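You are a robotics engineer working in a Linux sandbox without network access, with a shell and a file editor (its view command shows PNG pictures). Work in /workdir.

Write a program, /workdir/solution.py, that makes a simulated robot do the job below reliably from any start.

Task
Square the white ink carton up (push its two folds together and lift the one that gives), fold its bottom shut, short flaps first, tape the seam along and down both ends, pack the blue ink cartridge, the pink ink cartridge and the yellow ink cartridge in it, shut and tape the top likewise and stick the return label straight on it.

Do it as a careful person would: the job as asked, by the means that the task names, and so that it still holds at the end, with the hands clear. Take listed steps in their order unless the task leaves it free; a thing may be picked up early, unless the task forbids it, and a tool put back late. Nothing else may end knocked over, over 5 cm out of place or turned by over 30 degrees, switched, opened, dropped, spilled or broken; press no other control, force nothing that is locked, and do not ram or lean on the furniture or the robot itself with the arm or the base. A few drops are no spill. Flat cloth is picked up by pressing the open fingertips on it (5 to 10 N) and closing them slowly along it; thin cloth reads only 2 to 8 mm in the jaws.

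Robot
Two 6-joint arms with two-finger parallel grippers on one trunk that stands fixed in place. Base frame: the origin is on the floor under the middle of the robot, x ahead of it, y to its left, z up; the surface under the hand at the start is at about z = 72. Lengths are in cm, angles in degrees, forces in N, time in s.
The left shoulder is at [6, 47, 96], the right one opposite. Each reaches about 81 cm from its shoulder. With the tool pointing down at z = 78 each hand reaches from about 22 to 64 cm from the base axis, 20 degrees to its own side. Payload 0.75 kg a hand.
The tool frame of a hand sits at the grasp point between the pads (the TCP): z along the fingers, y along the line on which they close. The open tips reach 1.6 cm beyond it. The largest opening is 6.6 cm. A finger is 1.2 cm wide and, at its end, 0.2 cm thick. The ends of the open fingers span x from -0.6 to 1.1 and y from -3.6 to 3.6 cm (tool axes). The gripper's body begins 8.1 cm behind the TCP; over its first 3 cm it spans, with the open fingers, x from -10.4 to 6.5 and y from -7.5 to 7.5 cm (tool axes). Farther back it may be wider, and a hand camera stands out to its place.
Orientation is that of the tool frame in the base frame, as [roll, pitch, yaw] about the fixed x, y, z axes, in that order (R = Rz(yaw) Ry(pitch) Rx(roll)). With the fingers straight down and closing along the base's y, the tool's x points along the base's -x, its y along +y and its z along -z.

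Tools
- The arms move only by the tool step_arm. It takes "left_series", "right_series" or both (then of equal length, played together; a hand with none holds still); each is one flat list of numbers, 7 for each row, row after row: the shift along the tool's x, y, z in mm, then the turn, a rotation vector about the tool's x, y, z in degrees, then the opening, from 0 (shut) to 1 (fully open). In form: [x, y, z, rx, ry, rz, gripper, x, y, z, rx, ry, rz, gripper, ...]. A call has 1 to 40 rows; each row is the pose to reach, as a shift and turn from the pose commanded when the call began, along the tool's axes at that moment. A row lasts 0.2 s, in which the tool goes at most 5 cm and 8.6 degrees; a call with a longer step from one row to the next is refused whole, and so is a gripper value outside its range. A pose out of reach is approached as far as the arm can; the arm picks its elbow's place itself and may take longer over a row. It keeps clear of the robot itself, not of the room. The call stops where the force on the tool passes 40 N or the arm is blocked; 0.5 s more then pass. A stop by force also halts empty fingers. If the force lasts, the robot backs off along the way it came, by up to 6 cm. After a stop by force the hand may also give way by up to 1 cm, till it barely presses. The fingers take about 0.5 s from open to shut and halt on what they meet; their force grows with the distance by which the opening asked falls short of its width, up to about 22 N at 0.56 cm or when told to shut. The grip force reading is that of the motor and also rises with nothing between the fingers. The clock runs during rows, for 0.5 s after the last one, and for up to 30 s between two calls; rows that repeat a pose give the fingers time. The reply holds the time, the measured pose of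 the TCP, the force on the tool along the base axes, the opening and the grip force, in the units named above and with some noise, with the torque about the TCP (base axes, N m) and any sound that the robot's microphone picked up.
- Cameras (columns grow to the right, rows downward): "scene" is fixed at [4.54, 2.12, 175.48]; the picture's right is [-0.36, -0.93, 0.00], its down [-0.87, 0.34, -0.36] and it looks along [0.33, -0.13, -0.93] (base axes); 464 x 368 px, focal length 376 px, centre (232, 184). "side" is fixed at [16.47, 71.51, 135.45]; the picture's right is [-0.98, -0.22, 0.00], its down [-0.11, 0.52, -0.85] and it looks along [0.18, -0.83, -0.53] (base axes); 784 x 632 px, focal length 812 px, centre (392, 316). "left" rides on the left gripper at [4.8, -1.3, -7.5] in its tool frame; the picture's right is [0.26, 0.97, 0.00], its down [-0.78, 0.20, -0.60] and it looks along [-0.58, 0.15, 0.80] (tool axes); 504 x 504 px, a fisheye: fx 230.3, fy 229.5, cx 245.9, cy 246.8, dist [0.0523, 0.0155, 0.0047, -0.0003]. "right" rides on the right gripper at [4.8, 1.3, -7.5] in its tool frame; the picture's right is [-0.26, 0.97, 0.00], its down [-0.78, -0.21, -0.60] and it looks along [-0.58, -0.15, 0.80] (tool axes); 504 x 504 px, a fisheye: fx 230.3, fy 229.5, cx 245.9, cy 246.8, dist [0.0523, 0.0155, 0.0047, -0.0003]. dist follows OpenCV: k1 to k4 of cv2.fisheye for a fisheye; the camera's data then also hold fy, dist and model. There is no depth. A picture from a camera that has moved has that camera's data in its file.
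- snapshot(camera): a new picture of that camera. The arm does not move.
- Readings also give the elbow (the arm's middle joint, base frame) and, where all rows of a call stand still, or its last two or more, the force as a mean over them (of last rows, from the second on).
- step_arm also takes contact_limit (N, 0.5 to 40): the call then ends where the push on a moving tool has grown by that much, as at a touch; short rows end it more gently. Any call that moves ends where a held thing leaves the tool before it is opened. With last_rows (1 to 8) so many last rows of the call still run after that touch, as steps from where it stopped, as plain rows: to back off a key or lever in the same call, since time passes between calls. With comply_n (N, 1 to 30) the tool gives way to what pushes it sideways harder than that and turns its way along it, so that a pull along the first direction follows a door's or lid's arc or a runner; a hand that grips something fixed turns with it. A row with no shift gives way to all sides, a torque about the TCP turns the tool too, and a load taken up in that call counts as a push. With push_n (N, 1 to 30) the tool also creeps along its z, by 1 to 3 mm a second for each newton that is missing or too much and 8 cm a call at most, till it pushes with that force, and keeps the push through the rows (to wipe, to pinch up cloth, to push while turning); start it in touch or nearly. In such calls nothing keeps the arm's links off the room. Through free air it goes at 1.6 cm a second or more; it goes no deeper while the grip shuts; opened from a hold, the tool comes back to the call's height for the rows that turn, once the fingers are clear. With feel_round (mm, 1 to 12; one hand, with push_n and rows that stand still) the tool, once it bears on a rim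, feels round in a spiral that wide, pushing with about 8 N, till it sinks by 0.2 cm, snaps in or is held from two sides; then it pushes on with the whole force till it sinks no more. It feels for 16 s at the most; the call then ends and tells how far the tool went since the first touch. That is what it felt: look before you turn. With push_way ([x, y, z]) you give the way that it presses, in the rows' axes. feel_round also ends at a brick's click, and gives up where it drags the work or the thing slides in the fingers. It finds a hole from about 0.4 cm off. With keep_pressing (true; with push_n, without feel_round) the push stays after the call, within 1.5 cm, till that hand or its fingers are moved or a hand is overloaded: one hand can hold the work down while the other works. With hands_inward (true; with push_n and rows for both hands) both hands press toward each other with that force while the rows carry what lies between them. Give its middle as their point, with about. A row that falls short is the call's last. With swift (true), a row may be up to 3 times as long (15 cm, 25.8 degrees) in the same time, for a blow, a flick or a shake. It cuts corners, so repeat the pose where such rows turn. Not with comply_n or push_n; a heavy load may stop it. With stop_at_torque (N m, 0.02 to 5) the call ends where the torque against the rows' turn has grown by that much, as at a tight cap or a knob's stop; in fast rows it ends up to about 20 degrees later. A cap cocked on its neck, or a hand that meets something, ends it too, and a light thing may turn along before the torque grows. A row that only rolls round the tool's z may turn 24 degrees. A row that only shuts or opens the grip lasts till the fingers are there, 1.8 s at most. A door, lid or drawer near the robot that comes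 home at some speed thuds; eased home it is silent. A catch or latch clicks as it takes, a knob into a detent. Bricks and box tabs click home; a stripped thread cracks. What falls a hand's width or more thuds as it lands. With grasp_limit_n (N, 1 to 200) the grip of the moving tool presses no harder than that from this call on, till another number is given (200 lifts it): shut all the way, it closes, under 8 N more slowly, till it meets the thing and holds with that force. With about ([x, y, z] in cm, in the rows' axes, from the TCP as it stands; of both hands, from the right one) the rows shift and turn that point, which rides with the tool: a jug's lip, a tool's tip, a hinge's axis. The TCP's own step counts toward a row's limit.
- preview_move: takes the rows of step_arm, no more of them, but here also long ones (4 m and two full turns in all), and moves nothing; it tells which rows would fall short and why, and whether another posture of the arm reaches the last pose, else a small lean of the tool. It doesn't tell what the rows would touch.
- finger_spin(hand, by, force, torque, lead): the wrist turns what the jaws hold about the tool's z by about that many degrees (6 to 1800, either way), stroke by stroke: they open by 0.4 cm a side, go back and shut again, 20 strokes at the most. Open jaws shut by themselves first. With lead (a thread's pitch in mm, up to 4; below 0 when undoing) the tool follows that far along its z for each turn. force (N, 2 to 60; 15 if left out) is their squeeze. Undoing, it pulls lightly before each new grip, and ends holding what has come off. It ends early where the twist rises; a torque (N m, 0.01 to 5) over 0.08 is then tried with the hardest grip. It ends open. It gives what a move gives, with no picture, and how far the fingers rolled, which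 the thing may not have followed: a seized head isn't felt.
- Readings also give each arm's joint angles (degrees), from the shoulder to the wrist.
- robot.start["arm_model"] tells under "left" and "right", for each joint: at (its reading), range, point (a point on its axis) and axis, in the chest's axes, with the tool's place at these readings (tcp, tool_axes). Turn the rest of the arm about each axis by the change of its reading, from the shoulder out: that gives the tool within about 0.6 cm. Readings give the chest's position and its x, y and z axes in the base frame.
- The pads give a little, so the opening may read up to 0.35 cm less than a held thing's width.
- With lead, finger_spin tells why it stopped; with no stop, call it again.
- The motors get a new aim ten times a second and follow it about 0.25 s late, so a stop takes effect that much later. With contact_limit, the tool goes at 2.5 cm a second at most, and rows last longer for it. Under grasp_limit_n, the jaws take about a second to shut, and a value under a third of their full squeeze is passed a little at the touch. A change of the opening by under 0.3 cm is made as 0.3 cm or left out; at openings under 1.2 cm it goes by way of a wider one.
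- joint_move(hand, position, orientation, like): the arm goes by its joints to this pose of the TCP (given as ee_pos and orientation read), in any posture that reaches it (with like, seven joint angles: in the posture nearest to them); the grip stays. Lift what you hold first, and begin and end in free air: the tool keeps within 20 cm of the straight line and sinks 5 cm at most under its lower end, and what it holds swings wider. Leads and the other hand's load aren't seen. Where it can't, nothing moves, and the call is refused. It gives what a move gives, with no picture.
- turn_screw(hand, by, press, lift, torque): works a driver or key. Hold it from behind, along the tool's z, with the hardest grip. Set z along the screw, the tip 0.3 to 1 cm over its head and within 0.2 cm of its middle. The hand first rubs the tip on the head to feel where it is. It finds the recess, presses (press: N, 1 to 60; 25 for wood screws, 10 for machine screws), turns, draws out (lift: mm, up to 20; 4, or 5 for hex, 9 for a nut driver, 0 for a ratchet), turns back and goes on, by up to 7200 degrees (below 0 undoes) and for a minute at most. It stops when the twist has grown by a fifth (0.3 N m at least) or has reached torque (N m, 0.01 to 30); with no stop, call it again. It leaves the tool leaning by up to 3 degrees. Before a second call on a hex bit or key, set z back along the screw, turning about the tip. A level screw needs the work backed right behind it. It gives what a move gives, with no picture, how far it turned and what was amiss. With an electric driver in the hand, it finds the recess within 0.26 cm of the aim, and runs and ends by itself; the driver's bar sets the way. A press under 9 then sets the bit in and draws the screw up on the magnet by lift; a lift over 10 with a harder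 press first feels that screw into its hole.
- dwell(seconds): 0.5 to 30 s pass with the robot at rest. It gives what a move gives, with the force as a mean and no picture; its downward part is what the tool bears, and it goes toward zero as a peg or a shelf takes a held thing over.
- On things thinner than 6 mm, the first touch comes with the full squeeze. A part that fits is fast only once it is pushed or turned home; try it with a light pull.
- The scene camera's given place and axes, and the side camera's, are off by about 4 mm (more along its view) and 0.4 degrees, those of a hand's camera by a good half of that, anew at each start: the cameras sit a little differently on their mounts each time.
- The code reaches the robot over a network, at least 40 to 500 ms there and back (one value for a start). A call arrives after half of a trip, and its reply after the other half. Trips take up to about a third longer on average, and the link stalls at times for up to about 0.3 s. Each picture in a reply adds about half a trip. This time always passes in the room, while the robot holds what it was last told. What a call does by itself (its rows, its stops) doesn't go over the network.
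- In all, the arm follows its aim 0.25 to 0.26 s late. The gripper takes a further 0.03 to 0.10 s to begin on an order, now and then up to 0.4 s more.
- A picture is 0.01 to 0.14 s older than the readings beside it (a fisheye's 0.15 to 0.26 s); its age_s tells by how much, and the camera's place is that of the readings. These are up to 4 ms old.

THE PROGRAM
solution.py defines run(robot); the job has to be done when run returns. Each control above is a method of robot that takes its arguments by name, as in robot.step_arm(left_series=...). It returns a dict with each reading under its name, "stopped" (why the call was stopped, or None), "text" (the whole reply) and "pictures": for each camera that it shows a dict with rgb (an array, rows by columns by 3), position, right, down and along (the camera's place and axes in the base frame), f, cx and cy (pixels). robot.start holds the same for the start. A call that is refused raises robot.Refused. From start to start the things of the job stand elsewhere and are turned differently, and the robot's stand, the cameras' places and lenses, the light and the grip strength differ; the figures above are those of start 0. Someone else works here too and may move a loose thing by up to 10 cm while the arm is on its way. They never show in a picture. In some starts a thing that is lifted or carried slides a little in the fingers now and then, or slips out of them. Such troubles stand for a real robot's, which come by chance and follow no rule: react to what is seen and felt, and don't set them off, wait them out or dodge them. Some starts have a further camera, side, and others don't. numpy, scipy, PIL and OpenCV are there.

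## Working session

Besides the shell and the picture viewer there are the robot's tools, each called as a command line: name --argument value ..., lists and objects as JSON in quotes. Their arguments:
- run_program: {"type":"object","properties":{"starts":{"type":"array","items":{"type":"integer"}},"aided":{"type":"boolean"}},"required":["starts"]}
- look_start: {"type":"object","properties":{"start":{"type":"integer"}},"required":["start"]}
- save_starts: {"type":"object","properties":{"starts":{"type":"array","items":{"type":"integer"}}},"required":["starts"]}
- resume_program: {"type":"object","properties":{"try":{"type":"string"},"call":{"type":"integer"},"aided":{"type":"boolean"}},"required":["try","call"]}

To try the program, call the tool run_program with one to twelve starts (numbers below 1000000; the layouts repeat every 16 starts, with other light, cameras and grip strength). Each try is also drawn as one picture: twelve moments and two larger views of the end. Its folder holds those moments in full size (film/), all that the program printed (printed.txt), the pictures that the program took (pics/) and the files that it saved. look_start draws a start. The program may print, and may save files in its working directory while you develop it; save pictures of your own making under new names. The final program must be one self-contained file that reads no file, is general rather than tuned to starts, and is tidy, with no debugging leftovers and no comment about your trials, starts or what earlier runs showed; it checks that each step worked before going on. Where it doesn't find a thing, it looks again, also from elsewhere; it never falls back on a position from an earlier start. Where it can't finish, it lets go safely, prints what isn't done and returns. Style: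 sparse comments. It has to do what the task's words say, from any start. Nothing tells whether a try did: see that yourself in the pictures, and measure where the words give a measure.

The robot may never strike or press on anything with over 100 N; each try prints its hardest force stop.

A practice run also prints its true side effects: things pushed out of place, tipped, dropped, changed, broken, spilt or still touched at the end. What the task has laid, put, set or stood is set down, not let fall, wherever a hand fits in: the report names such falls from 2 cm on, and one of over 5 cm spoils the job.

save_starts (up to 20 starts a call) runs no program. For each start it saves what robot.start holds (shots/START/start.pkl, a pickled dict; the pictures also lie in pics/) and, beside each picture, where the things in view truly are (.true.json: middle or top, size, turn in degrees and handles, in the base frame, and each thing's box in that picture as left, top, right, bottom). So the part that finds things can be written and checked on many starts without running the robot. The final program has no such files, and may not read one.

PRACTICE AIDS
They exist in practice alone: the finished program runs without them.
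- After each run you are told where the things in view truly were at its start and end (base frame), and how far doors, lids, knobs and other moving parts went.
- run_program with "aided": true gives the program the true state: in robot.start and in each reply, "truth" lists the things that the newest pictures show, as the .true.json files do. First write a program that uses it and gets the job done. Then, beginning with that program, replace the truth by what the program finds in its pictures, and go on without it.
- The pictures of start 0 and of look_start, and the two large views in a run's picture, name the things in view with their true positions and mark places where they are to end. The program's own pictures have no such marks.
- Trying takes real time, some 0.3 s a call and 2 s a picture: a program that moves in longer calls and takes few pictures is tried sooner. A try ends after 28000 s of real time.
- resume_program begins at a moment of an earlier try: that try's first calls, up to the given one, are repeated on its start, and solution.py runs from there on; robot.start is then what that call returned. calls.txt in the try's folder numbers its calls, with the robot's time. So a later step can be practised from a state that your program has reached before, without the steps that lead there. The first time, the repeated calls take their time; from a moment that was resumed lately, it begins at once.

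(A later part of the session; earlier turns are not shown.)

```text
truly, at the start (base frame, cm): white ink carton middle [37.8, 0.0, 72.2], turned -90.0 degrees; blue ink cartridge middle [24.3, -34.0, 74.6], turned 3.0 degrees; white ink carton inside top [33.3, 0.0, 79.8], turned -90.0 degrees; pink ink cartridge middle [31.0, -34.0, 74.6], turned -2.0 degrees; yellow ink cartridge middle [38.6, -34.5, 74.6], turned 69.0 degrees; return label middle [45.3, 25.5, 79.5], turned -90.0 degrees; white ink carton left wall middle [37.8, 3.5, 72.8], turned to 2.0 degrees (shut 90.0, open 0.0); white ink carton left bottom flap middle [29.3, 3.5, 72.8], turned to 0.0 degrees (shut 90.0, open 0.0); white ink carton front bottom flap middle [28.9, 0.0, 72.2], turned to 0.0 degrees (shut 90.0, open 0.0); white ink carton left top flap middle [46.3, 3.5, 72.8], turned to 0.0 degrees (shut 90.0, open 0.0); white ink carton front top flap middle [46.7, 0.0, 72.2], turned to 0.0 degrees (shut 90.0, open 0.0); white ink carton back wall middle [37.8, -15.0, 73.1], turned to 178.0 degrees (shut 90.0, open 0.0); white ink carton back bottom flap middle [28.9, -15.0, 73.1], turned to 0.0 degrees (shut 90.0, open 0.0); white ink carton back top flap middle [46.7, -15.0, 73.1], turned to 0.0 degrees (shut 90.0, open 0.0); blue tape gun middle [41.2, -47.3, 74.9], turned -2.0 degrees; label feeder middle [47.9, 25.5, 75.7], turned -90.0 degrees
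truly, at the end (base frame, cm): white ink carton middle [45.7, -1.4, 78.2], turned -54.0 degrees; blue ink cartridge middle [43.6, -11.6, 75.8], turned 125.0 degrees; white ink carton inside top [39.7, -5.7, 73.3], turned -54.0 degrees; pink ink cartridge middle [40.7, -8.0, 75.2], turned -52.0 degrees; yellow ink cartridge middle [38.3, -4.6, 75.2], turned 128.0 degrees; return label middle [45.3, 25.5, 79.5], turned -90.0 degrees; blue tape gun middle [42.0, -46.5, 74.9], turned 7.0 degrees
truly, parts that move: white ink carton left wall turns from 90 (shut) to 0 (open) degrees: 2 at the start, 2 to 133.7 on the way, 87.4 at the end; white ink carton left bottom flap turns from 90 (shut) to 0 (open) degrees: 0 at the start, 0 to 163.8 on the way, 91.1 at the end; white ink carton front bottom flap turns from 90 (shut) to 0 (open) degrees: 0 at the start, -2.1 to 90.4 on the way, 86.1 at the end; white ink carton left top flap turns from 90 (shut) to 0 (open) degrees: 0 at the start, -90 to 1.2 on the way, -52.1 at the end; white ink carton front top flap turns from 90 (shut) to 0 (open) degrees: 0 at the start, -75.4 to 1.5 on the way, -42.5 at the end; white ink carton back wall turns from 90 (shut) to 0 (open) degrees: 178 at the start, 46.3 to 178 on the way, 92.6 at the end; white ink carton back bottom flap turns from 90 (shut) to 0 (open) degrees: 0 at the start, -2 to 90.4 on the way, 86.4 at the end; white ink carton back top flap turns from 90 (shut) to 0 (open) degrees: 0 at the start, -70.5 to 18.7 on the way, -39.5 at the end

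start 71: the program ran to its end; ended at 909 s after 425 calls; force stops 1, the hardest at 42 N; side effects: none; picture: runs/091_start71/film.png
truly, at the start (base frame, cm): white ink carton middle [43.9, -1.0, 72.2], turned -90.0 degrees; blue ink cartridge middle [34.8, -34.0, 74.6], turned -20.0 degrees; white ink carton inside top [39.5, -0.9, 79.8], turned -90.0 degrees; pink ink cartridge middle [46.1, -33.4, 74.6], turned 16.0 degrees; yellow ink cartridge middle [56.0, -33.6, 74.6], turned 62.0 degrees; return label middle [65.3, 24.1, 79.5], turned -57.0 degrees; white ink carton left bottom flap middle [35.5, 2.6, 72.8], turned to 0.0 degrees (shut 90.0, open 0.0); white ink carton front bottom flap middle [35.1, -0.9, 72.2], turned to 0.0 degrees (shut 90.0, open 0.0); white ink carton left wall middle [44.0, 2.5, 72.8], turned to 2.0 degrees (shut 90.0, open 0.0); white ink carton back bottom flap middle [34.9, -15.9, 73.1], turned to 0.0 degrees (shut 90.0, open 0.0); white ink carton back wall middle [43.8, -16.0, 73.1], turned to 178.0 degrees (shut 90.0, open 0.0); white ink carton left top flap middle [52.5, 2.5, 72.8], turned to 0.0 degrees (shut 90.0, open 0.0); white ink carton front top flap middle [52.8, -1.0, 72.2], turned to 0.0 degrees (shut 90.0, open 0.0); white ink carton back top flap middle [52.7, -16.0, 73.1], turned to 0.0 degrees (shut 90.0, open 0.0); blue tape gun middle [49.2, -51.0, 74.9], turned -15.0 degrees; carton leaflet middle [73.8, -17.7, 85.3], turned -95.0 degrees
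truly, at the end (base frame, cm): white ink carton middle [40.3, -21.1, 84.6], turned -29.0 degrees; blue ink cartridge middle [34.8, -34.0, 74.6], turned -20.0 degrees; white ink carton inside top [44.0, -14.4, 89.1], turned -29.0 degrees; pink ink cartridge middle [46.1, -33.4, 74.6], turned 16.0 degrees; yellow ink cartridge middle [56.0, -33.6, 74.6], turned 62.0 degrees; return label middle [65.3, 24.1, 79.5], turned -57.0 degrees; white ink carton left bottom flap middle [37.8, -11.1, 88.9], turned to 96.4 degrees (shut 90.0, open 0.0); white ink carton back bottom flap middle [46.5, -11.3, 89.7], turned to 90.3 degrees (shut 90.0, open 0.0); white ink carton back wall middle [48.3, -8.0, 84.6], turned to 92.5 degrees (shut 90.0, open 0.0); white ink carton left wall middle [34.5, -9.1, 84.6], turned to 87.5 degrees (shut 90.0, open 0.0); blue tape gun middle [50.5, -51.5, 74.9], turned -22.0 degrees; white ink carton front bottom flap middle [42.1, -17.8, 89.7], turned to 90.3 degrees (shut 90.0, open 0.0); white ink carton right bottom flap middle [50.8, -18.0, 89.3], turned to 90.2 degrees (shut 90.0, open 0.0); white ink carton back top flap middle [48.1, -8.5, 75.8], turned to 7.8 degrees (shut 90.0, open 0.0); white ink carton left top flap middle [34.6, -9.1, 76.1], turned to 0.5 degrees (shut 90.0, open 0.0); white ink carton right wall middle [54.1, -20.0, 84.6], turned to 87.5 degrees (shut 90.0, open 0.0)
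truly, parts that move: white ink carton left bottom flap turns from 90 (shut) to 0 (open) degrees: 0 at the start, -0.6 to 160.9 on the way, 96.4 at the end; white ink carton front bottom flap turns from 90 (shut) to 0 (open) degrees: 0 at the start, -2 to 90.5 on the way, 90.3 at the end; white ink carton left wall turns from 90 (shut) to 0 (open) degrees: 2 at the start, 2 to 130.7 on the way, 87.5 at the end; white ink carton back bottom flap turns from 90 (shut) to 0 (open) degrees: 0 at the start, -1.8 to 90.4 on the way, 90.3 at the end; white ink carton back wall turns from 90 (shut) to 0 (open) degrees: 178 at the start, 49.3 to 178 on the way, 92.5 at the end; white ink carton left top flap turns from 90 (shut) to 0 (open) degrees: 0 at the start, 0 to 0.6 on the way, 0.5 at the end; white ink carton front top flap turns from 90 (shut) to 0 (open) degrees: 0 at the start, -2.9 to 2.2 on the way, -1 at the end; white ink carton back top flap turns from 90 (shut) to 0 (open) degrees: 0 at the start, 0 to 18.7 on the way, 7.8 at the end
```

```bash
cd /workdir; for s in 33 36 41 42 44 45 46 47 53 66 70 71; do echo "== $s: $(grep -E '^(Again|FAILED|ck after)' runs/091_start$s/out.txt | sed -E 's/ck after ([0-9]) ([0-9]+) t ([0-9]+) real ([0-9]+)/[\1@\2]/; s/Again: //' | tr '\n' ' ' | cut -c1-420)"; done
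```

```text
== 33: [0@28] [1@100] [2@186] [3@284] [4@308] the pink cartridge is not in the hand. [5@405] [6@444] [7@542] [8@594] 
== 36: [0@28] [1@100] the carton has moved. [2@190] [3@290] [4@314] [5@401] [6@451] [7@566] [8@618] 
== 41: [0@28] [1@100] [2@183] [3@292] [4@320] the blue cartridge has moved. [5@413] the carton has moved. FAILED it does not work out 
== 42: [0@28] [1@100] [2@183] [3@286] [4@310] [5@398] [6@448] [7@548] [8@604] 
== 44: [0@28] [1@100] [2@180] [3@296] [4@320] [5@407] the carton has moved. the carton has moved. the carton has moved. FAILED it does not work out 
== 45: [0@28] [1@100] [2@183] the tape does not run. [3@371] [4@399] the pink cartridge has moved. [5@491] [6@530] [7@633] [8@685] 
== 46: [0@28] [1@119] a finger has met the rim. [2@229] [3@351] [4@375] the pink cartridge is not in the hand. [5@471] FAILED it does not work out 
== 47: [0@28] [1@100] a finger has met the rim. [2@231] [3@334] [4@359] the blue cartridge has moved. [5@451] [6@490] [7@587] [8@639] 
== 53: [0@28] [1@102] [2@187] [3@286] [4@315] [5@402] the carton has moved. the carton has moved. FAILED it does not work out 
== 66: [0@28] [1@102] [2@185] [3@284] [4@308] [5@395] [6@434] [7@533] [8@585] 
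== 70: [0@28] the carton has moved. [1@105] [2@188] [3@324] [4@352] the blue cartridge is not in the hand. the cartridge does not go down. [5@469] the carton has moved. the right hand does not reach there. the right hand does not reach there. FAILED it does not work out 
== 71: [0@28] [1@100] [2@185] the tape does not run. FAILED it does not work out 
```

```bash
cd /workdir; for s in 41 53; do echo "=== $s"; sed -n '/^#### 6/,$p' runs/091_start$s/out.txt | cut -c1-190 | head -34; done
```

```text
=== 41
#### 6 fold its top shut
find q0.89 carton 40.8,-3.7,126.1,91.1,-50,-43,-66,-37 err -0.5,-0.2,1.1,1.1,nan,nan,nan,nan | off 0.0,0.0,0.0 
  choose steer [-1.  1. 60.  0.] 0.8
confirm q0.89 carton 40.7,-3.9,125.9,91.7,-50,-45,-62,-35 err -0.8,-0.1,0.9,-0.9,-2,-4,-12,3 | off -0.1,-0.1,-0.2 scene
421steered l 39.0,5.4,79.3 lag -0.1,-0.1,0.1 F -1,2,-0 | r 41.3,-18.5,79.1 lag -0.2,0.2,0.3 F 4,0,-3 |  C=[46.4, -1.6, 77.2]/-51/90 bb=90 bt=-38 ft=-41 lb=90 lt=-48 LW=87 rb=90 rt=-49
ck round 422 t 1158 real 2091
find q0.89 carton 39.9,-6.6,129.0,91.0,-50,-43,-65,-37 err -0.5,-0.2,0.0,1.0,nan,nan,nan,nan | off -0.1,-0.1,1.0 
  choose fingertip [255  40   0] 0.6
  choose fingertip [120  31 120] 0.6
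confirm q0.89 carton 40.0,-6.5,128.8,91.0,-49,-41,-64,-38 err -0.7,0.2,-0.2,-1.6,-1,-0,-14,-0 | off 0.1,0.1,-0.2 scene
429half l 30.3,0.0,87.5 lag 0.2,-0.1,0.1 F -6,7,-0 | r 45.1,-18.0,86.6 lag -0.2,0.2,0.9 F 8,2,-2 |  C=[45.9, -1.3, 77.2]/-51/90 bb=90 bt=-38 ft=-41 lb=90 lt=6 LW=87 rb=90 rt=-7
430folded l 33.6,-3.8,81.3 lag -0.0,0.0,-0.3 F -1,2,2 | r 41.5,-13.3,81.5 lag -0.2,-0.1,-0.4 F -1,-1,3 |  C=[45.9, -1.3, 77.2]/-51/90 bb=90 bt=-38 fb=90 ft=-41 lb=90 lt=102 LW=87 rb=90 rt=10
  choose crease [90 16  0] 0.3
435astride l 34.1,0.7,79.3 lag -0.2,0.1,-0.0 F 1,0,2 | r 41.5,-13.3,81.5 lag -0.1,-0.2,-0.4 F -0,-1,3 |  C=[45.9, -1.3, 77.2]/-51/90 bb=90 bt=-38 fb=90 ft=-41 lb=90 lt=118 LW=87 rb=90 rt=102
  !! 436 ['stopped in row 6 (left hand): the held thing left the tool; the commanded pose is now the measured one']
437creased l 33.3,1.7,78.9 lag -0.1,-0.0,0.4 F 2,-4,0 | r 41.4,-13.2,81.6 lag -0.0,0.0,0.0 F -0,0,2 |  C=[46.1, -1.6, 77.2]/-51/90 bb=90 bt=-38 fb=90 ft=-41 lb=90 lt=158 LW=87 rb=90 rt=100
ck creased 442 t 1214 real 2206
  choose fingertip [270  40   0] 0.7
445half l 46.2,-1.5,88.1 lag -0.5,-0.4,0.1 F 3,0,-2 | r 41.4,-13.1,81.7 lag 0.0,-0.1,-0.1 F -0,-1,3 |  C=[45.8, -1.5, 77.4]/-50/91 bb=90 bt=-38 fb=90 ft=-1 lb=90 lt=96 LW=87 rb=90 rt=100
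446folded l 41.9,-5.0,82.8 lag -0.4,-0.3,-0.3 F -2,3,-1 | r 41.4,-13.2,81.6 lag 0.0,0.0,-0.1 F -0,-0,2 |  C=[38.7, -4.8, 77.2]/-19/90 bb=90 bt=-38 fb=90 ft=-10 lb=90 lt=96 LW=87 rb=90 rt=99
449pressed l 41.1,-4.7,80.9 lag 0.4,-0.6,1.6 F 0,0,1 | r 41.4,-13.2,81.6 lag -0.0,0.0,-0.1 F -0,-0,0 |  C=[38.7, -4.8, 77.2]/-19/90 bb=90 bt=-38 fb=90 ft=-12 lb=90 lt=96 LW=87 rb=90 rt=99
  choose fingertip [ 90  40 180] 0.8
454half l 40.9,-4.6,80.5 lag 0.6,-0.7,2.0 F -2,2,2 | r 34.1,-11.2,88.0 lag 0.3,0.1,0.2 F -4,-3,0 |  C=[38.7, -4.8, 77.2]/-19/90 bb=90 bt=-38 fb=90 ft=-12 lb=90 lt=96 LW=87 rb=90 rt=60
455folded l 41.1,-4.4,80.4 lag 0.4,-0.9,2.1 F -1,1,1 | r 38.0,-7.7,82.3 lag 0.3,-0.2,-0.1 F -5,-1,5 |  C=[39.0, -4.4, 77.5]/-17/91 bb=90 bt=-65 fb=90 ft=-12 lb=90 lt=96 LW=87 rb=90 rt=65
459shut l 43.0,-3.8,92.5 lag 0.2,-0.1,0.3 F -1,0,-2 | r 36.4,-9.3,91.7 lag 0.3,-0.0,1.1 F 1,1,-2 |  C=[39.6, -6.2, 77.2]/-21/90 bb=90 bt=-38 fb=90 ft=-12 lb=90 lt=96 LW=87 rb=90 rt=60
ck round 461 t 1258 real 2303
find q0.87 carton 34.5,-19.3,155.6,96.2,88,-97,78,59 err -2.7,-5.8,-3.4,3.6,nan,nan,nan,nan | off -5.5,-12.7,26.6 
  choose steer [ -1.   1.  60. -20.] 1.2
confirm q0.88 carton 35.1,-22.0,171.2,90.0,80,-101,65,42 err -1.5,-6.9,3.2,-2.6,nan,nan,nan,nan | off 0.6,-2.7,15.6 scene
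Again: the carton has moved.
ck round 470 t 1284 real 2337
find q0.88 carton 40.0,-9.4,131.0,91.2,80,-20,65,-38 err -0.4,-0.1,-0.0,1.2,nan,nan,nan,-0 | off 5.0,12.6,-40.3 
  choose steer [-1.  1. 60.  0.] 0.8
confirm q0.88 carton 40.3,-9.4,131.1,92.1,80,-18,65,-41 err -0.4,0.2,0.1,-0.5,-15,3,5,-3 | off 0.2,0.1,0.1 scene
=== 53
#### 6 fold its top shut
find q0.89 carton 39.1,-4.6,128.7,90.5,-52,-43,-54,-36 err 0.0,-0.4,0.7,0.5,nan,nan,nan,nan | off -0.0,0.0,0.1 
  choose fingertip [255  40   0] 0.7
  choose fingertip [120  31 120] 0.5
confirm q0.89 carton 39.1,-4.5,128.7,90.6,-50,-42,-53,-37 err -0.2,-0.1,0.7,-2.0,-1,nan,-3,0 | off 0.0,0.0,-0.0 scene
407half l 29.5,2.3,87.6 lag 0.2,-0.2,-0.0 F -4,4,0 | r 43.7,-15.7,86.9 lag -0.1,0.4,0.7 F 2,-1,-2 |  C=[44.6, 1.0, 77.2]/-52/90 bb=90 bt=-37 ft=-40 lb=90 lt=8 LW=87 rb=90
408folded l 32.7,-1.8,81.5 lag -0.0,0.1,-0.4 F 1,-2,2 | r 40.6,-11.4,81.4 lag -0.1,0.0,-0.3 F -2,-1,2 |  C=[44.6, 1.0, 77.2]/-52/90 bb=90 bt=-37 fb=90 ft=-40 lb=90 lt=102 LW=87 rt=103
  choose crease [90  8  0] 0.2
413astride l 33.2,2.9,79.0 lag 0.0,-0.0,0.3 F 2,-3,3 | r 40.6,-11.4,81.5 lag -0.1,-0.0,-0.4 F -1,-1,2 |  C=[44.6, 1.0, 77.2]/-52/90 bb=90 bt=-37 fb=90 ft=-40 lb=90 lt=121 LW=87 rt=102
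  !! 414 ['stopped in row 7 (left hand): the held thing left the tool; the commanded pose is now the measured one']
415creased l 32.4,3.9,78.7 lag 0.1,-0.2,0.6 F 2,-2,3 | r 40.5,-11.2,81.5 lag -0.0,-0.0,-0.0 F -3,-1,1 |  C=[44.8, 0.7, 77.2]/-52/90 bb=90 bt=-37 fb=90 ft=-40 lb=90 lt=159 LW=87 rt=100
ck creased 420 t 984 real 1815
  choose fingertip [270  40   0] 0.5
423half l 45.4,0.5,88.0 lag -0.5,-0.3,0.2 F 5,-1,-1 | r 40.6,-11.2,81.7 lag -0.0,-0.1,-0.2 F -1,-1,2 |  C=[44.7, 0.6, 77.6]/-52/91 bb=90 bt=-37 fb=90 ft=1 lb=90 lt=96 LW=87 rt=100
424folded l 41.0,-3.1,82.5 lag -0.3,-0.2,-0.0 F -3,4,0 | r 40.6,-11.2,81.7 lag -0.1,-0.1,-0.2 F -1,-0,2 |  C=[37.3, -2.7, 77.2]/-20/90 bb=90 bt=-37 fb=90 ft=-10 lb=90 lt=96 LW=87 rt=98
427pressed l 40.4,-2.7,80.8 lag 0.3,-0.5,1.7 F 2,-1,2 | r 40.6,-11.2,81.7 lag -0.1,-0.1,-0.2 F -1,-0,2 |  C=[37.3, -2.7, 77.2]/-20/90 bb=90 bt=-37 fb=90 ft=-11 lb=90 lt=96 LW=87 rt=98
  choose fingertip [ 90  40 180] 0.8
432half l 40.2,-2.6,80.4 lag 0.5,-0.6,2.1 F -1,1,1 | r 33.5,-9.2,88.5 lag 0.2,0.3,-0.4 F -4,-2,-1 |  C=[37.3, -2.7, 77.2]/-20/90 bb=90 bt=-37 fb=90 ft=-11 lb=90 lt=96 LW=87 rt=60
433folded l 40.2,-2.6,80.4 lag 0.5,-0.7,2.1 F -2,2,2 | r 37.5,-5.8,83.0 lag -0.0,-0.0,-0.7 F -1,0,3 |  C=[37.9, -2.6, 77.2]/-22/90 bb=90 bt=-56 fb=90 ft=-12 lb=90 lt=96 LW=87 rt=65
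437shut l 42.4,-1.9,92.5 lag 0.0,0.0,0.3 F -1,1,-2 | r 35.7,-7.5,92.6 lag 0.1,0.3,0.2 F 2,1,-2 |  C=[38.5, -3.9, 77.2]/-26/90 bb=90 bt=-37 fb=90 ft=-12 lb=90 lt=96 LW=87 rt=60
ck round 439 t 1021 real 1896
find q0.90 carton 33.2,-15.5,153.5,91.6,88,-62,86,65 err -1.9,-4.7,-0.5,1.6,nan,nan,nan,nan | off -5.9,-10.9,24.8 
  choose steer [ -1.   1.  60. -20.] 6.2 | l strain 0.7 label@5 -0.3 | r strain 0.4
confirm q0.89 carton 33.3,-17.2,161.9,91.9,88,-64,87,68 err -1.6,-4.9,-0.1,-0.7,nan,nan,nan,nan | off 0.1,-1.7,8.4 scene
Again: the carton has moved.
ck round 448 t 1043 real 1928
find q0.90 carton 35.6,-11.7,130.0,90.7,88,-78,87,68 err -3.5,-3.5,0.0,0.7,nan,nan,nan,nan | off 2.4,5.5,-31.8 
  choose steer [-1.  1. 60. 20.] 1.0
confirm q0.90 carton 34.8,-14.1,140.9,91.8,88,-69,87,63 err -3.1,-3.9,-0.1,-0.8,nan,nan,nan,nan | off -0.9,-2.4,10.9 scene
Again: the carton has moved.
ck round 460 t 1071 real 1971
find q0.90 carton 34.7,-14.1,141.2,91.3,88,-68,87,64 err -2.8,-4.1,0.2,1.3,nan,nan,nan,nan | off -0.0,0.0,0.2 
  choose steer [-1.  1. 60. 20.] 1.5
confirm q0.89 carton 34.8,-14.1,141.1,91.0,88,-68,88,67 err -3.1,-3.9,0.1,-1.6,nan,nan,nan,nan | off 0.0,0.0,-0.1 scene
```

```bash
cd /workdir; diff <(sed -n '/^def fold/,/^def release/p' dev/job_086.py) <(sed -n '/^def fold/,/^def release/p' dev/job.py) | cut -c1-200; for s in 33 36 42 44 45 46 47 66; do echo "=== $s"; sed -n '/^#### 6/,/^#### 7/p' runs/091_start$s/out.txt | grep -A4 -m1 '^ck creased' | cut -c1-190 | tail -4; done
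```

```text
1,2c1,3
< def fold(rig, carton, kind, hands, angle):
<     """Pushes flaps over with the fingertips, which stay on them."""
---
> def fold(rig, carton, kind, hands, angle, give=0 * Z):
>     """Pushes flaps over with the fingertips, which stay on them. Where the carton gives way, the other hand follows it."""
>     follower = {hand: shifted(rig.arms[hand].goal, give) for hand in HANDS if hand not in hands}
7,8c8,9
<         arc = zip(np.linspace(start - 10, angle, 6), np.linspace(6, 5 + 0.6 * (kind == 'long'), 6))
<         points = [on_flap(hinge, a, r, along=along) for a, r in ((start - 30, 11), (start - 25, 8), *arc)]
---
>         arc = zip(np.linspace(start - 10, angle, 6), np.linspace(6, 5 + 0.6 * (kind == 'long'), 6), (0, 0.4, 0.8, 1, 1, 1))
>         points = [on_flap(hinge, a, r, along=along) + part * give for a, r, part in ((start - 30, 11, 0), (start - 25, 8, 0), *arc)]
10c11
<         boxes += [carton.beyond(hand, kind)] if len(hands) > 1 else hand_boxes(rig.arms[OTHER[hand]].goal)
---
>         boxes += hand_boxes(follower[OTHER[hand]]) if follower else [carton.beyond(hand, kind)]
20c21
<     rig.go(**{hand: paths[hand][5:] for hand in hands}, speed=1.2)
---
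>     rig.go(**{hand: paths[hand][5:] for hand in hands}, **(follower if give.any() else {}), speed=1.2)
80c81,84
<     """Folds the long flaps. The cartridges bar creasing the top's right short flap, so it is held down till a long one traps it."""
---
>     """Folds the long flaps. The cartridges bar creasing the top's right short flap, so it is held down till a long one traps it.
>     The empty carton sways on the flaps that it stands on."""
>     pinched = carton.way == 'down' and carton.bent['right', 'long'] < 20
>     give = -2 * pinched * carton.hinge('right', 'long')[:3, 0]
85c89
<     else:
---
>     if pinched:
90c94
<     if carton.way == 'down':
---
>     if pinched:
93c97
<     fold(rig, carton, 'long', ['right'], 95)
---
>     fold(rig, carton, 'long', ['right'], 95, give)
94a99
>     rig.things['carton'] = carton = carton.at(carton.middle + give[:2])
102c107,108
<     if min(carton.bent.values()) > 35:
---
>     short, long = ([carton.bent[hand, kind] for hand in HANDS] for kind in KINDS)
>     if min(short + long) > 35:
104,105c110
<     creased = min(carton.bent[hand, 'short'] for hand in HANDS) > 80
<     if carton.way == 'down' and max(carton.bent.values()) < 20 and not squared(carton):
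---
>     if carton.way == 'down' and max(short + long) < 20 and not squared(carton):
107,108c112,113
<     if astray(carton, FOLDING, 1.3):
<         return (carry if carton.way == 'down' else steer)(rig, carton, FOLDING)
---
>     if astray(carton, FOLDING, 1.3 if max(long) < 20 else 2.5):
>         return (carry if carton.way == 'down' and max(long) < 20 else steer)(rig, carton, FOLDING)
110c115
<     return shut(rig, carton) if creased or carton.way == 'up' else shut_short(rig, carton)
---
>     return shut(rig, carton) if min(short) > 80 or max(long) > 35 or carton.way == 'up' else shut_short(rig, carton)
=== 33
  choose fingertip [270  40   0] 0.6
426half l 45.6,0.2,88.3 lag -0.4,-0.5,-0.1 F 3,-0,-2 | r 41.1,-11.5,81.8 lag -0.0,-0.1,-0.1 F 0,-0,2 |  C=[44.3, 0.5, 77.2]/-51/90 bb=90 bt=-38 fb=90 ft=1 lb=90 lt=94 rb=90 rt=97
427folded l 41.2,-3.6,83.8 lag -0.2,0.0,-1.3 F 3,-3,4 | r 41.1,-11.5,81.8 lag -0.0,-0.1,-0.2 F 0,-1,2 |  C=[44.3, 0.5, 77.2]/-51/90 bb=90 bt=-38 fb=90 ft=80 lt=94 LW=87 rb=90 rt=96
430pressed l 41.0,-3.5,82.8 lag 0.0,-0.1,-0.3 F -1,1,12 | r 41.1,-11.4,81.8 lag -0.0,-0.1,-0.2 F 1,0,2 |  C=[44.3, 0.5, 77.2]/-51/90 bb=90 bt=-38 fb=90 ft=90 lt=94 LW=87 rb=90 rt=96
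=== 36
  choose fingertip [270  40   0] 0.8
433half l 47.5,-1.2,89.8 lag -1.2,-0.5,-1.7 F 0,3,1 | r 42.1,-12.6,81.5 lag -0.0,-0.1,-0.1 F -1,-0,2 |  C=[45.4, -2.1, 78.2]/-51/94 bb=86 bt=-44 fb=86 ft=-16 lb=91 lt=98 rb=90 rt=105
434folded l 43.7,-4.9,85.3 lag -1.3,0.0,-2.8 F 8,-4,7 | r 42.1,-12.5,81.5 lag -0.0,-0.1,-0.1 F -0,2,1 |  C=[45.4, -2.1, 78.2]/-51/94 bb=86 bt=-44 fb=86 ft=60 lt=98 LW=87 rb=90 rt=104
437pressed l 43.4,-4.4,83.4 lag -0.9,-0.4,-0.9 F 6,-4,9 | r 42.1,-12.5,81.5 lag -0.0,-0.1,-0.1 F -0,1,2 |  C=[45.1, -1.7, 77.7]/-50/89 bb=86 bt=-44 fb=86 ft=89 lt=98 LW=87 rb=90 rt=106
=== 42
  choose fingertip [270  40   0] 0.8
430half l 46.7,-1.1,88.2 lag -0.5,-0.5,0.0 F 5,-1,-1 | r 41.9,-12.9,81.6 lag 0.0,-0.1,-0.1 F 0,-0,2 |  C=[45.8, -1.1, 77.2]/-51/90 bb=90 bt=-39 fb=90 ft=1 lb=90 lt=95 LW=87 rb=90 rt=98
431folded l 42.3,-4.9,83.7 lag -0.3,-0.1,-1.2 F 0,-1,4 | r 41.9,-12.9,81.7 lag -0.0,-0.1,-0.1 F 0,2,1 |  C=[45.8, -1.1, 77.2]/-51/90 bb=90 bt=-39 fb=90 ft=81 lb=90 lt=95 LW=87 rb=90 rt=98
434pressed l 42.1,-4.8,82.9 lag -0.1,-0.2,-0.3 F 1,-1,11 | r 41.9,-12.9,81.7 lag -0.0,-0.1,-0.1 F 0,-0,2 |  C=[45.8, -1.1, 77.2]/-51/90 bb=90 bt=-39 fb=90 ft=90 lb=90 lt=95 LW=87 rb=90 rt=98
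=== 44
  choose fingertip [270  40   0] 0.6
426half l 45.5,0.4,87.4 lag -0.4,-0.4,0.8 F 4,-1,-1 | r 40.4,-11.4,81.6 lag -0.0,-0.3,-0.5 F -0,0,2 |  C=[44.4, 0.6, 78.2]/-51/94 bb=86 bt=-33 fb=86 ft=-3 lt=98 LW=87 rb=90 rt=102
427folded l 41.2,-3.4,82.9 lag -0.7,-0.2,-0.4 F -2,5,2 | r 40.5,-11.6,81.5 lag -0.1,-0.1,-0.4 F 0,-2,2 |  C=[37.0, -2.5, 78.2]/-17/94 bb=86 bt=-33 fb=86 lb=90 lt=98 rb=90 rt=103
430pressed l 41.3,-3.2,82.5 lag -0.8,-0.4,0.0 F 1,5,14 | r 40.5,-11.5,81.6 lag -0.1,-0.2,-0.5 F 0,2,4 |  C=[37.0, -2.6, 77.7]/-17/90 bb=86 bt=-38 fb=86 lb=90 lt=98 rb=90 rt=102
=== 45
  choose fingertip [270  40 180] 0.6
512half l 46.0,-0.2,88.0 lag -0.7,-0.4,0.2 F 5,-2,-0 | r 40.5,-11.7,81.7 lag 0.0,-0.0,-0.1 F 2,1,2 |  C=[45.0, -0.2, 77.3]/-54/90 bb=90 bt=-35 fb=90 ft=-1 lt=94 LW=87 rb=90 rt=98
513folded l 41.9,-3.9,83.5 lag -0.9,0.1,-1.0 F 5,-2,4 | r 40.5,-11.7,81.7 lag 0.0,-0.0,-0.1 F 1,-0,1 |  C=[44.9, -0.2, 77.2]/-54/90 bb=90 bt=-35 fb=90 ft=82 lt=94 LW=87 rb=90 rt=98
516pressed l 41.7,-3.7,82.8 lag -0.7,-0.1,-0.3 F 6,-5,13 | r 40.5,-11.7,81.7 lag 0.0,-0.0,-0.1 F 0,1,3 |  C=[44.9, -0.2, 77.2]/-54/90 bb=90 bt=-35 fb=90 ft=90 lt=94 LW=87 rb=90 rt=98
=== 46
  choose fingertip [270  40 180] 0.6
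490half l 46.3,0.9,87.9 lag -0.6,-0.4,0.3 F 7,-1,-2 | r 41.1,-10.8,81.5 lag -0.2,-0.1,-0.4 F -1,0,2 |  C=[45.8, 1.1, 78.4]/-54/94 bb=86 bt=-41 fb=86 ft=-2 lt=97 LW=87 rb=90 rt=103
491folded l 41.8,-2.6,83.0 lag -0.4,-0.1,-0.5 F -2,5,1 | r 41.2,-10.9,81.4 lag -0.2,0.0,-0.3 F -1,-1,1 |  C=[38.4, -1.6, 78.2]/-22/94 bb=86 bt=-41 fb=86 ft=-6 lb=90 lt=97 rb=90 rt=104
494pressed l 41.9,-2.5,82.7 lag -0.4,-0.3,-0.2 F 1,5,14 | r 41.2,-10.9,81.4 lag -0.2,-0.0,-0.3 F 1,0,2 |  C=[38.3, -1.6, 78.0]/-22/92 bb=86 bt=-43 fb=86 ft=-6 lb=90 lt=97 rb=90 rt=103
=== 47
  choose fingertip [270  40 180] 0.6
472half l 45.3,0.0,88.1 lag -0.6,-0.3,0.1 F 7,-2,-2 | r 39.7,-11.6,81.5 lag 0.0,-0.1,-0.1 F -0,-1,2 |  C=[44.0, -0.1, 77.3]/-54/90 bb=90 bt=-34 fb=90 ft=-1 lb=92 lt=95 LW=87 rt=99
473folded l 40.7,-3.9,83.9 lag -0.6,0.1,-1.4 F 3,-1,5 | r 39.7,-11.6,81.5 lag -0.0,-0.1,-0.1 F -1,0,2 |  C=[43.7, -0.1, 77.2]/-53/90 bb=90 bt=-34 fb=90 ft=81 lb=92 lt=95 LW=87 rt=99
476pressed l 40.5,-3.8,83.1 lag -0.4,0.1,-0.6 F 2,1,14 | r 39.7,-11.6,81.6 lag -0.0,-0.1,-0.1 F 0,0,2 |  C=[43.7, -0.1, 77.2]/-53/90 bb=90 bt=-34 fb=90 ft=90 lb=92 lt=95 LW=87 rt=99
=== 66
  choose fingertip [270  40   0] 0.6
416half l 45.7,0.3,88.0 lag -0.5,-0.3,0.2 F 3,-0,-2 | r 40.5,-11.0,81.7 lag 0.0,-0.1,-0.2 F -2,-0,2 |  C=[44.5, 0.8, 77.4]/-52/91 bb=90 bt=-34 fb=90 ft=1 lb=93 lt=96 rb=90 rt=96
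417folded l 41.4,-3.3,83.4 lag -0.6,0.0,-0.9 F 3,-3,4 | r 40.6,-11.0,81.8 lag -0.0,-0.1,-0.2 F -2,-2,3 |  C=[44.4, 0.8, 77.2]/-52/90 bb=90 bt=-34 fb=90 ft=86 lb=93 lt=96 LW=87 rb=90 rt=96
420pressed l 41.4,-3.3,83.0 lag -0.5,-0.0,-0.5 F 0,-0,14 | r 40.6,-11.0,81.8 lag -0.0,-0.1,-0.2 F -1,1,2 |  C=[44.4, 0.8, 77.2]/-52/90 bb=90 bt=-34 fb=90 ft=90 lb=93 lt=96 LW=87 rb=90 rt=95
```

```bash
cd /workdir; for s in runs/086_start* runs/085_start*; do sed -n '/^#### 6/,/^#### 7/p' $s/out.txt | grep -A3 -m1 '^ck creased' | tail -2 | sed -E 's/\| r .*\| //' | cut -c1-150 | sed "s/^/${s:5:3}.${s:14} /"; done | head -40
```

```text
086.0 446half l 45.6,0.1,87.9 lag -0.7,-0.4,0.3 F 6,-0,0  C=[44.7, 0.4, 77.2]/-52/90 bb=90 bt=-37 fb=90 ft=1 lb=95 lt=96 LW=87 rb=90 rt=96
086.0 447folded l 41.3,-3.8,83.6 lag -0.6,0.2,-1.1 F -0,1,4  C=[44.6, 0.4, 77.2]/-52/90 bb=90 bt=-37 fb=90 ft=82 lb=95 lt=96 LW=87 rb=90 rt=96
086.19 445half l 45.5,-0.9,88.4 lag -0.7,-0.5,-0.2 F 4,-1,-0  C=[44.6, -0.6, 77.3]/-52/90 bb=90 bt=-35 fb=90 lb=92 lt=92 rb=90 rt=98
086.19 446folded l 40.9,-4.8,83.9 lag -0.4,0.0,-1.4 F 1,2,4  C=[44.5, -0.6, 77.2]/-51/90 bb=90 bt=-35 fb=90 ft=79 lt=92 LW=87 rb=90 rt=97
086.21 522half l 45.9,0.4,87.8 lag -0.6,-0.6,0.4 F 3,1,-1  C=[44.7, 0.9, 77.3]/-53/90 bb=90 bt=-36 fb=90 lt=72 LW=87 rb=90 rt=100
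086.21 523folded l 41.6,-2.9,82.4 lag -0.5,-0.5,0.1 F 0,2,-3  C=[37.8, -2.2, 77.2]/-24/90 bb=90 bt=-36 fb=90 ft=-11 lb=90 lt=72 rb=90 rt=99
086.23 555half l 46.3,-1.8,89.2 lag -0.7,-0.4,-1.0 F 5,-2,-0  C=[45.6, -1.1, 77.2]/-49/90 bb=90 bt=-38 fb=90 lb=95 lt=95 rb=90 rt=97
086.23 556folded l 42.0,-5.8,85.0 lag -0.4,0.3,-2.5 F -1,2,3  C=[45.6, -1.1, 77.2]/-49/90 bb=90 bt=-38 fb=90 ft=68 lb=95 lt=95 LW=87 rb=90 rt=97
086.24 477half l 45.5,-0.2,88.0 lag -0.6,-0.4,0.2 F 6,-3,-1  C=[44.7, 0.6, 77.6]/-51/91 bb=90 bt=-36 fb=90 ft=-2 lb=90 lt=96 rb=90 rt=97
086.24 478folded l 41.0,-4.3,84.0 lag -0.5,0.3,-1.5 F -2,2,4  C=[44.1, 0.4, 77.2]/-49/90 bb=90 bt=-36 fb=90 ft=77 lb=90 lt=96 LW=87 rb=90 rt=96
086.27 492half l 45.5,-0.1,87.6 lag -0.5,-0.6,0.6 F 3,0,-1  C=[45.0, 0.4, 77.4]/-51/91 bb=90 bt=-34 fb=90 ft=3 lb=95 lt=95 rb=90 rt=99
086.27 493folded l 41.5,-4.0,83.5 lag -0.6,0.0,-1.0 F -1,1,5  C=[44.0, -0.2, 77.2]/-48/90 bb=90 bt=-34 fb=90 ft=80 lb=95 lt=95 LW=87 rb=90 rt=98
086.31 436half l 45.5,-0.2,87.7 lag -0.5,-0.6,0.5 F 8,-3,-1  C=[44.5, -0.4, 77.3]/-53/90 bb=90 bt=-35 fb=90 ft=1 lt=96 LW=87 rb=90 rt=98
086.31 437folded l 41.1,-4.0,83.4 lag -0.5,-0.2,-0.9 F 2,1,4  C=[44.3, -0.5, 77.2]/-52/90 bb=90 bt=-35 fb=90 ft=86 lb=94 lt=96 LW=87 rt=98
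085.1 479half l 45.3,-2.4,88.1 lag -0.4,-0.5,0.1 F 4,-2,-1  C=[44.3, -2.4, 77.7]/-51/92 bb=88 bt=-36 fb=88 lb=90 lt=97 rb=90 rt=103
085.1 480folded l 41.4,-6.1,83.6 lag -0.8,-0.3,-1.1 F -1,4,4  C=[44.1, -2.7, 77.6]/-51/91 bb=88 bt=-36 fb=88 ft=87 lt=97 LW=87 rb=90 rt=103
085.10 438half l 46.4,-1.2,87.8 lag -0.4,-0.6,0.4 F 4,-0,-0  C=[45.6, -1.6, 77.3]/-52/90 bb=90 bt=-34 fb=90 ft=-1 lb=90 lt=97 LW=87 rb=90 rt=97
085.10 439folded l 42.2,-5.1,83.3 lag -0.6,-0.1,-0.8 F -0,4,5  C=[45.5, -1.7, 77.2]/-52/90 bb=90 bt=-34 fb=90 ft=87 lb=90 lt=97 LW=88 rb=90 rt=97
085.12 455half l 45.9,-1.9,88.0 lag -0.4,-0.4,0.2 F 4,-1,-2  C=[44.6, -1.5, 77.2]/-50/90 bb=90 bt=-35 fb=90 ft=1 lb=90 lt=92 LW=87 rb=90 rt=98
085.12 456folded l 41.6,-5.8,84.0 lag -0.2,0.2,-1.5 F -1,2,3  C=[44.6, -1.5, 77.2]/-50/90 bb=90 bt=-35 fb=90 ft=77 lt=92 LW=87 rb=90 rt=98
085.13 427half l 46.0,-1.4,88.0 lag -0.5,-0.7,0.2 F 2,-0,-1  C=[44.9, -1.8, 77.2]/-50/90 bb=90 bt=-34 fb=90 ft=-2 lb=93 lt=96 rb=90 rt=97
085.13 428folded l 41.8,-5.4,83.4 lag -0.3,-0.0,-0.9 F -1,3,4  C=[44.8, -1.8, 77.2]/-50/90 bb=90 bt=-34 fb=90 ft=83 lt=96 LW=87 rb=90 rt=97
085.2 453half l 46.4,-1.5,87.8 lag -0.6,-0.5,0.4 F 7,-2,-1  C=[45.2, -1.0, 77.4]/-52/91 bb=90 bt=-35 fb=90 ft=2 lb=90 lt=95 rb=90 rt=99
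085.2 454folded l 42.6,-5.4,84.2 lag -1.1,0.0,-1.7 F 0,3,7  C=[43.3, -2.1, 77.2]/-46/90 bb=90 bt=-35 fb=90 ft=67 lb=90 lt=95 LW=87 rb=90 rt=98
085.3 422half l 45.5,1.6,88.1 lag -0.5,-0.6,0.1 F 1,3,-1  C=[44.6, 2.1, 77.4]/-43/91 bb=90 bt=-34 fb=90 lb=90 lt=88 rb=90 rt=99
085.3 423folded l 41.8,-2.2,82.4 lag -0.4,-0.5,0.1 F -2,4,-1  C=[37.6, -1.6, 77.3]/-13/90 bb=90 bt=-34 fb=90 ft=-4 lb=90 lt=86 rb=90 rt=99
085.4 449half l 46.7,-1.9,88.1 lag -0.5,-0.3,0.1 F 0,3,-2  C=[34.3, -12.2, 77.2]/128/89 bb=90 bt=2 fb=90 ft=-37 lb=90 lt=100 LW=87 rb=94 rt=99
085.4 450folded l 42.5,-5.9,83.7 lag -0.6,0.4,-1.2 F -0,2,4  C=[34.1, -12.7, 77.2]/130/90 bb=90 bt=82 fb=90 ft=-37 lb=90 lt=99 LW=87 rt=99
085.5 468half l 44.6,-2.6,87.6 lag -0.4,-0.8,0.6 F 6,-3,0  C=[32.2, -12.9, 77.2]/130/90 bb=90 fb=90 ft=-38 lb=90 lt=100 LW=87 rb=90 rt=94
085.5 469folded l 40.6,-6.7,84.0 lag -0.6,-0.0,-1.5 F -1,3,5  C=[31.5, -14.6, 77.2]/135/90 bb=90 bt=70 fb=90 ft=-38 lb=90 lt=99 LW=87 rb=90 rt=94
085.6 446half l 46.0,-1.7,87.9 lag -0.3,-0.4,0.3 F 0,2,-2  C=[45.1, -1.3, 77.5]/-51/91 bb=90 bt=-36 fb=90 ft=2 lb=90 lt=98 rb=90 rt=98
085.6 447folded l 41.9,-5.4,83.6 lag -0.4,0.2,-1.1 F 0,2,4  C=[44.5, -1.6, 77.2]/-50/90 bb=90 bt=-36 fb=90 ft=82 lb=90 lt=98 LW=87 rb=90 rt=97
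085.7 495half l 46.5,-2.2,87.9 lag -0.6,-0.3,0.3 F 7,-4,-0  C=[46.1, -0.9, 77.3]/-51/90 bb=90 bt=-36 fb=90 ft=3 lb=91 lt=96 LW=87 rb=90 rt=99
085.7 496folded l 42.3,-5.9,83.8 lag -0.6,0.2,-1.3 F -1,4,4  C=[45.8, -0.9, 77.2]/-50/90 bb=90 bt=-36 fb=90 ft=78 lb=91 lt=96 LW=87 rb=90 rt=98
```

```bash
cd /workdir; echo "=== 70"; sed -n '/^#### 5/,$p' runs/091_start70/out.txt | grep -vE '^  choose' | sed -E 's/ l [-0-9.,]+ lag [-0-9.,]+ F [-0-9,]+ \|//' | cut -c1-170 | tail -42
```

```text
=== 70
401gripped r 25.0,-26.3,75.2 lag 0.0,-0.0,0.0 F 1,1,0 |  C=[45.9, 1.0, 78.3]/-54/94 bb=86 bt=-40 fb=86 lb=95 LW=87 rb=90 rt=-52
confirm q0.74 carton 40.0,-3.9,126.5,92.3,-48,-42,-40,-42 err 0.1,-0.1,0.5,-0.3,4,1,12,-3 | off -0.0,0.0,-0.0 scene
407put r 44.2,-8.2,76.9 lag -0.3,-0.3,-0.9 F -4,-3,5 |  C=[46.3, 1.3, 77.7]/-54/90 bb=86 bt=-40 fb=86 ft=-43 lb=95 LW=87 rb=90 rt=-52
ck round 411 t 1032 real 1937
find q0.74 carton 40.0,-3.9,126.5,92.3,-48,-42,-38,-42 err 0.4,-0.4,0.5,2.3,nan,nan,nan,nan | off -0.0,-0.0,-0.0 
confirm q0.89 pink c 31.6,-33.9,-2.0 err 0.6,0.1,-0.0 | off 0.0,0.3,0.1 right
  !! 416 ['stopped in row 10 (right hand): the force on the tool passed its limit at 43 N (the readings are from after the stop); the commanded pose is now the measured o
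417gripped r 32.5,-33.9,77.1 lag 0.2,0.1,-0.1 F 2,2,1 |  C=[45.9, 1.0, 78.2]/-54/94 bb=86 bt=-40 fb=86 lb=95 LW=87 rb=90 rt=-52
confirm q0.71 carton 40.0,-4.0,126.4,92.6,-49,-42,-33,-42 err 0.1,-0.2,0.4,-0.0,4,1,19,-2 | off -0.0,-0.1,-0.2 scene
424put r 42.1,-4.9,77.4 lag -0.6,-0.4,-1.8 F 0,-3,9 |  C=[46.5, 1.5, 77.2]/-54/86 bb=86 bt=-40 fb=86 ft=-43 lb=95 LW=87 rb=90 rt=-52
Again: the cartridge does not go down.
ck round 434 t 1092 real 2042
find q0.72 carton 40.0,-3.9,126.5,92.4,-48,-42,-34,-42 err 0.3,-0.4,0.5,2.4,nan,nan,nan,nan | off -0.1,-0.0,-0.1 
confirm q0.92 pink c 32.0,-34.3,-1.0 err 0.5,-0.2,1.0 | off -0.1,0.1,2.4 right
441gripped r 32.3,-34.4,75.2 lag -0.2,-0.0,0.0 F -2,0,-0 |  C=[45.9, 1.0, 78.2]/-54/94 bb=86 bt=-40 fb=86 lb=95 LW=87 rb=90 rt=-52
confirm q0.71 carton 40.0,-4.1,126.4,92.5,-49,-42,-27,-42 err 0.1,-0.3,0.4,-0.1,3,1,25,-2 | off 0.0,-0.1,-0.1 scene
447put r 41.3,-5.2,75.8 lag 0.2,-0.1,-0.2 F -4,-5,-0 |  C=[46.2, 1.3, 77.8]/-54/90 bb=86 bt=-40 fb=86 ft=-43 lb=95 LW=87 rb=90 rt=-52
ck round 451 t 1135 real 2105
find q0.72 carton 39.9,-4.0,126.4,92.4,-48,-42,-30,-41 err 0.2,-0.5,0.4,2.4,nan,nan,nan,nan | off -0.1,-0.0,-0.0 
confirm q0.95 yellow 40.6,-34.6,64.1 err 0.5,-0.1,0.1 | off -0.3,0.3,0.9 right
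457gripped r 40.9,-35.0,75.2 lag 0.0,0.0,-0.0 F -3,-1,-0 |  C=[45.9, 1.0, 78.2]/-54/94 bb=86 bt=-40 fb=86 ft=-42 lb=95 rb=90 rt=-52
confirm q0.72 carton 39.9,-4.1,126.3,92.4,-49,-42,-25,-41 err -0.0,-0.3,0.3,-0.2,3,1,27,-1 | off 0.0,-0.1,-0.2 scene
463put r 39.3,-2.0,76.3 lag -0.3,-0.1,-0.7 F 3,3,4 |  C=[45.9, 1.2, 78.2]/-55/94 bb=86 bt=-40 fb=86 ft=-42 lb=91 lt=-52 LW=87 rb=90 rt=-52
ck round 467 t 1177 real 2177
find q0.72 carton 39.8,-3.7,125.5,92.5,-47,-42,-26,-41 err 0.2,-0.4,0.5,2.5,nan,nan,nan,nan | off -0.0,0.3,-0.9 
ck after 5 469 t 1182 real 2187
#### 6 fold its top shut
find q0.72 carton 39.9,-3.7,125.5,92.5,-48,-42,-22,-41 err 0.3,-0.4,0.5,2.5,nan,nan,nan,nan | off 0.1,-0.0,-0.0 
confirm q0.73 carton 40.1,-3.9,125.3,92.4,-50,-42,-18,-42 err 0.3,-0.3,0.3,-0.2,2,1,34,-3 | off 0.2,-0.1,-0.2 scene
477steered r 41.5,-18.8,79.1 lag 0.0,0.1,0.3 F 0,-0,-2 |  C=[45.7, -1.4, 78.2]/-54/94 bt=-40 fb=86 ft=-42 lb=91 lt=-52 LW=87 rb=90 rt=-52
ck round 478 t 1207 real 2222
find q0.73 carton 40.3,-6.5,125.4,92.0,-53,-42,-45,-46 err 0.9,-0.6,-0.6,2.0,nan,nan,nan,nan | off 0.3,0.0,-0.2 
confirm q0.76 carton 65.7,-8.9,153.5,104.2,-88,-69,-41,-86 err 26.0,-2.7,27.5,11.6,nan,nan,nan,nan | off 25.4,-2.4,28.2 scene
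Again: the carton has moved.
ck round 486 t 1231 real 2253
find q0.85 carton 76.2,-1.7,144.4,120.3,-111,-13,-41,-95 err 36.7,4.2,18.4,30.3,nan,nan,nan,nan | off 10.4,7.2,-9.1 
Again: the right hand does not reach there.
ck round 490 t 1242 real 2266
find q0.85 carton 76.1,-1.8,143.5,122.1,-112,-12,-41,-99 err 36.6,4.1,17.5,32.1,nan,nan,nan,nan | off -0.1,-0.1,-0.9 
Again: the right hand does not reach there.
ck round 494 t 1249 real 2276
FAILED it does not work out
```

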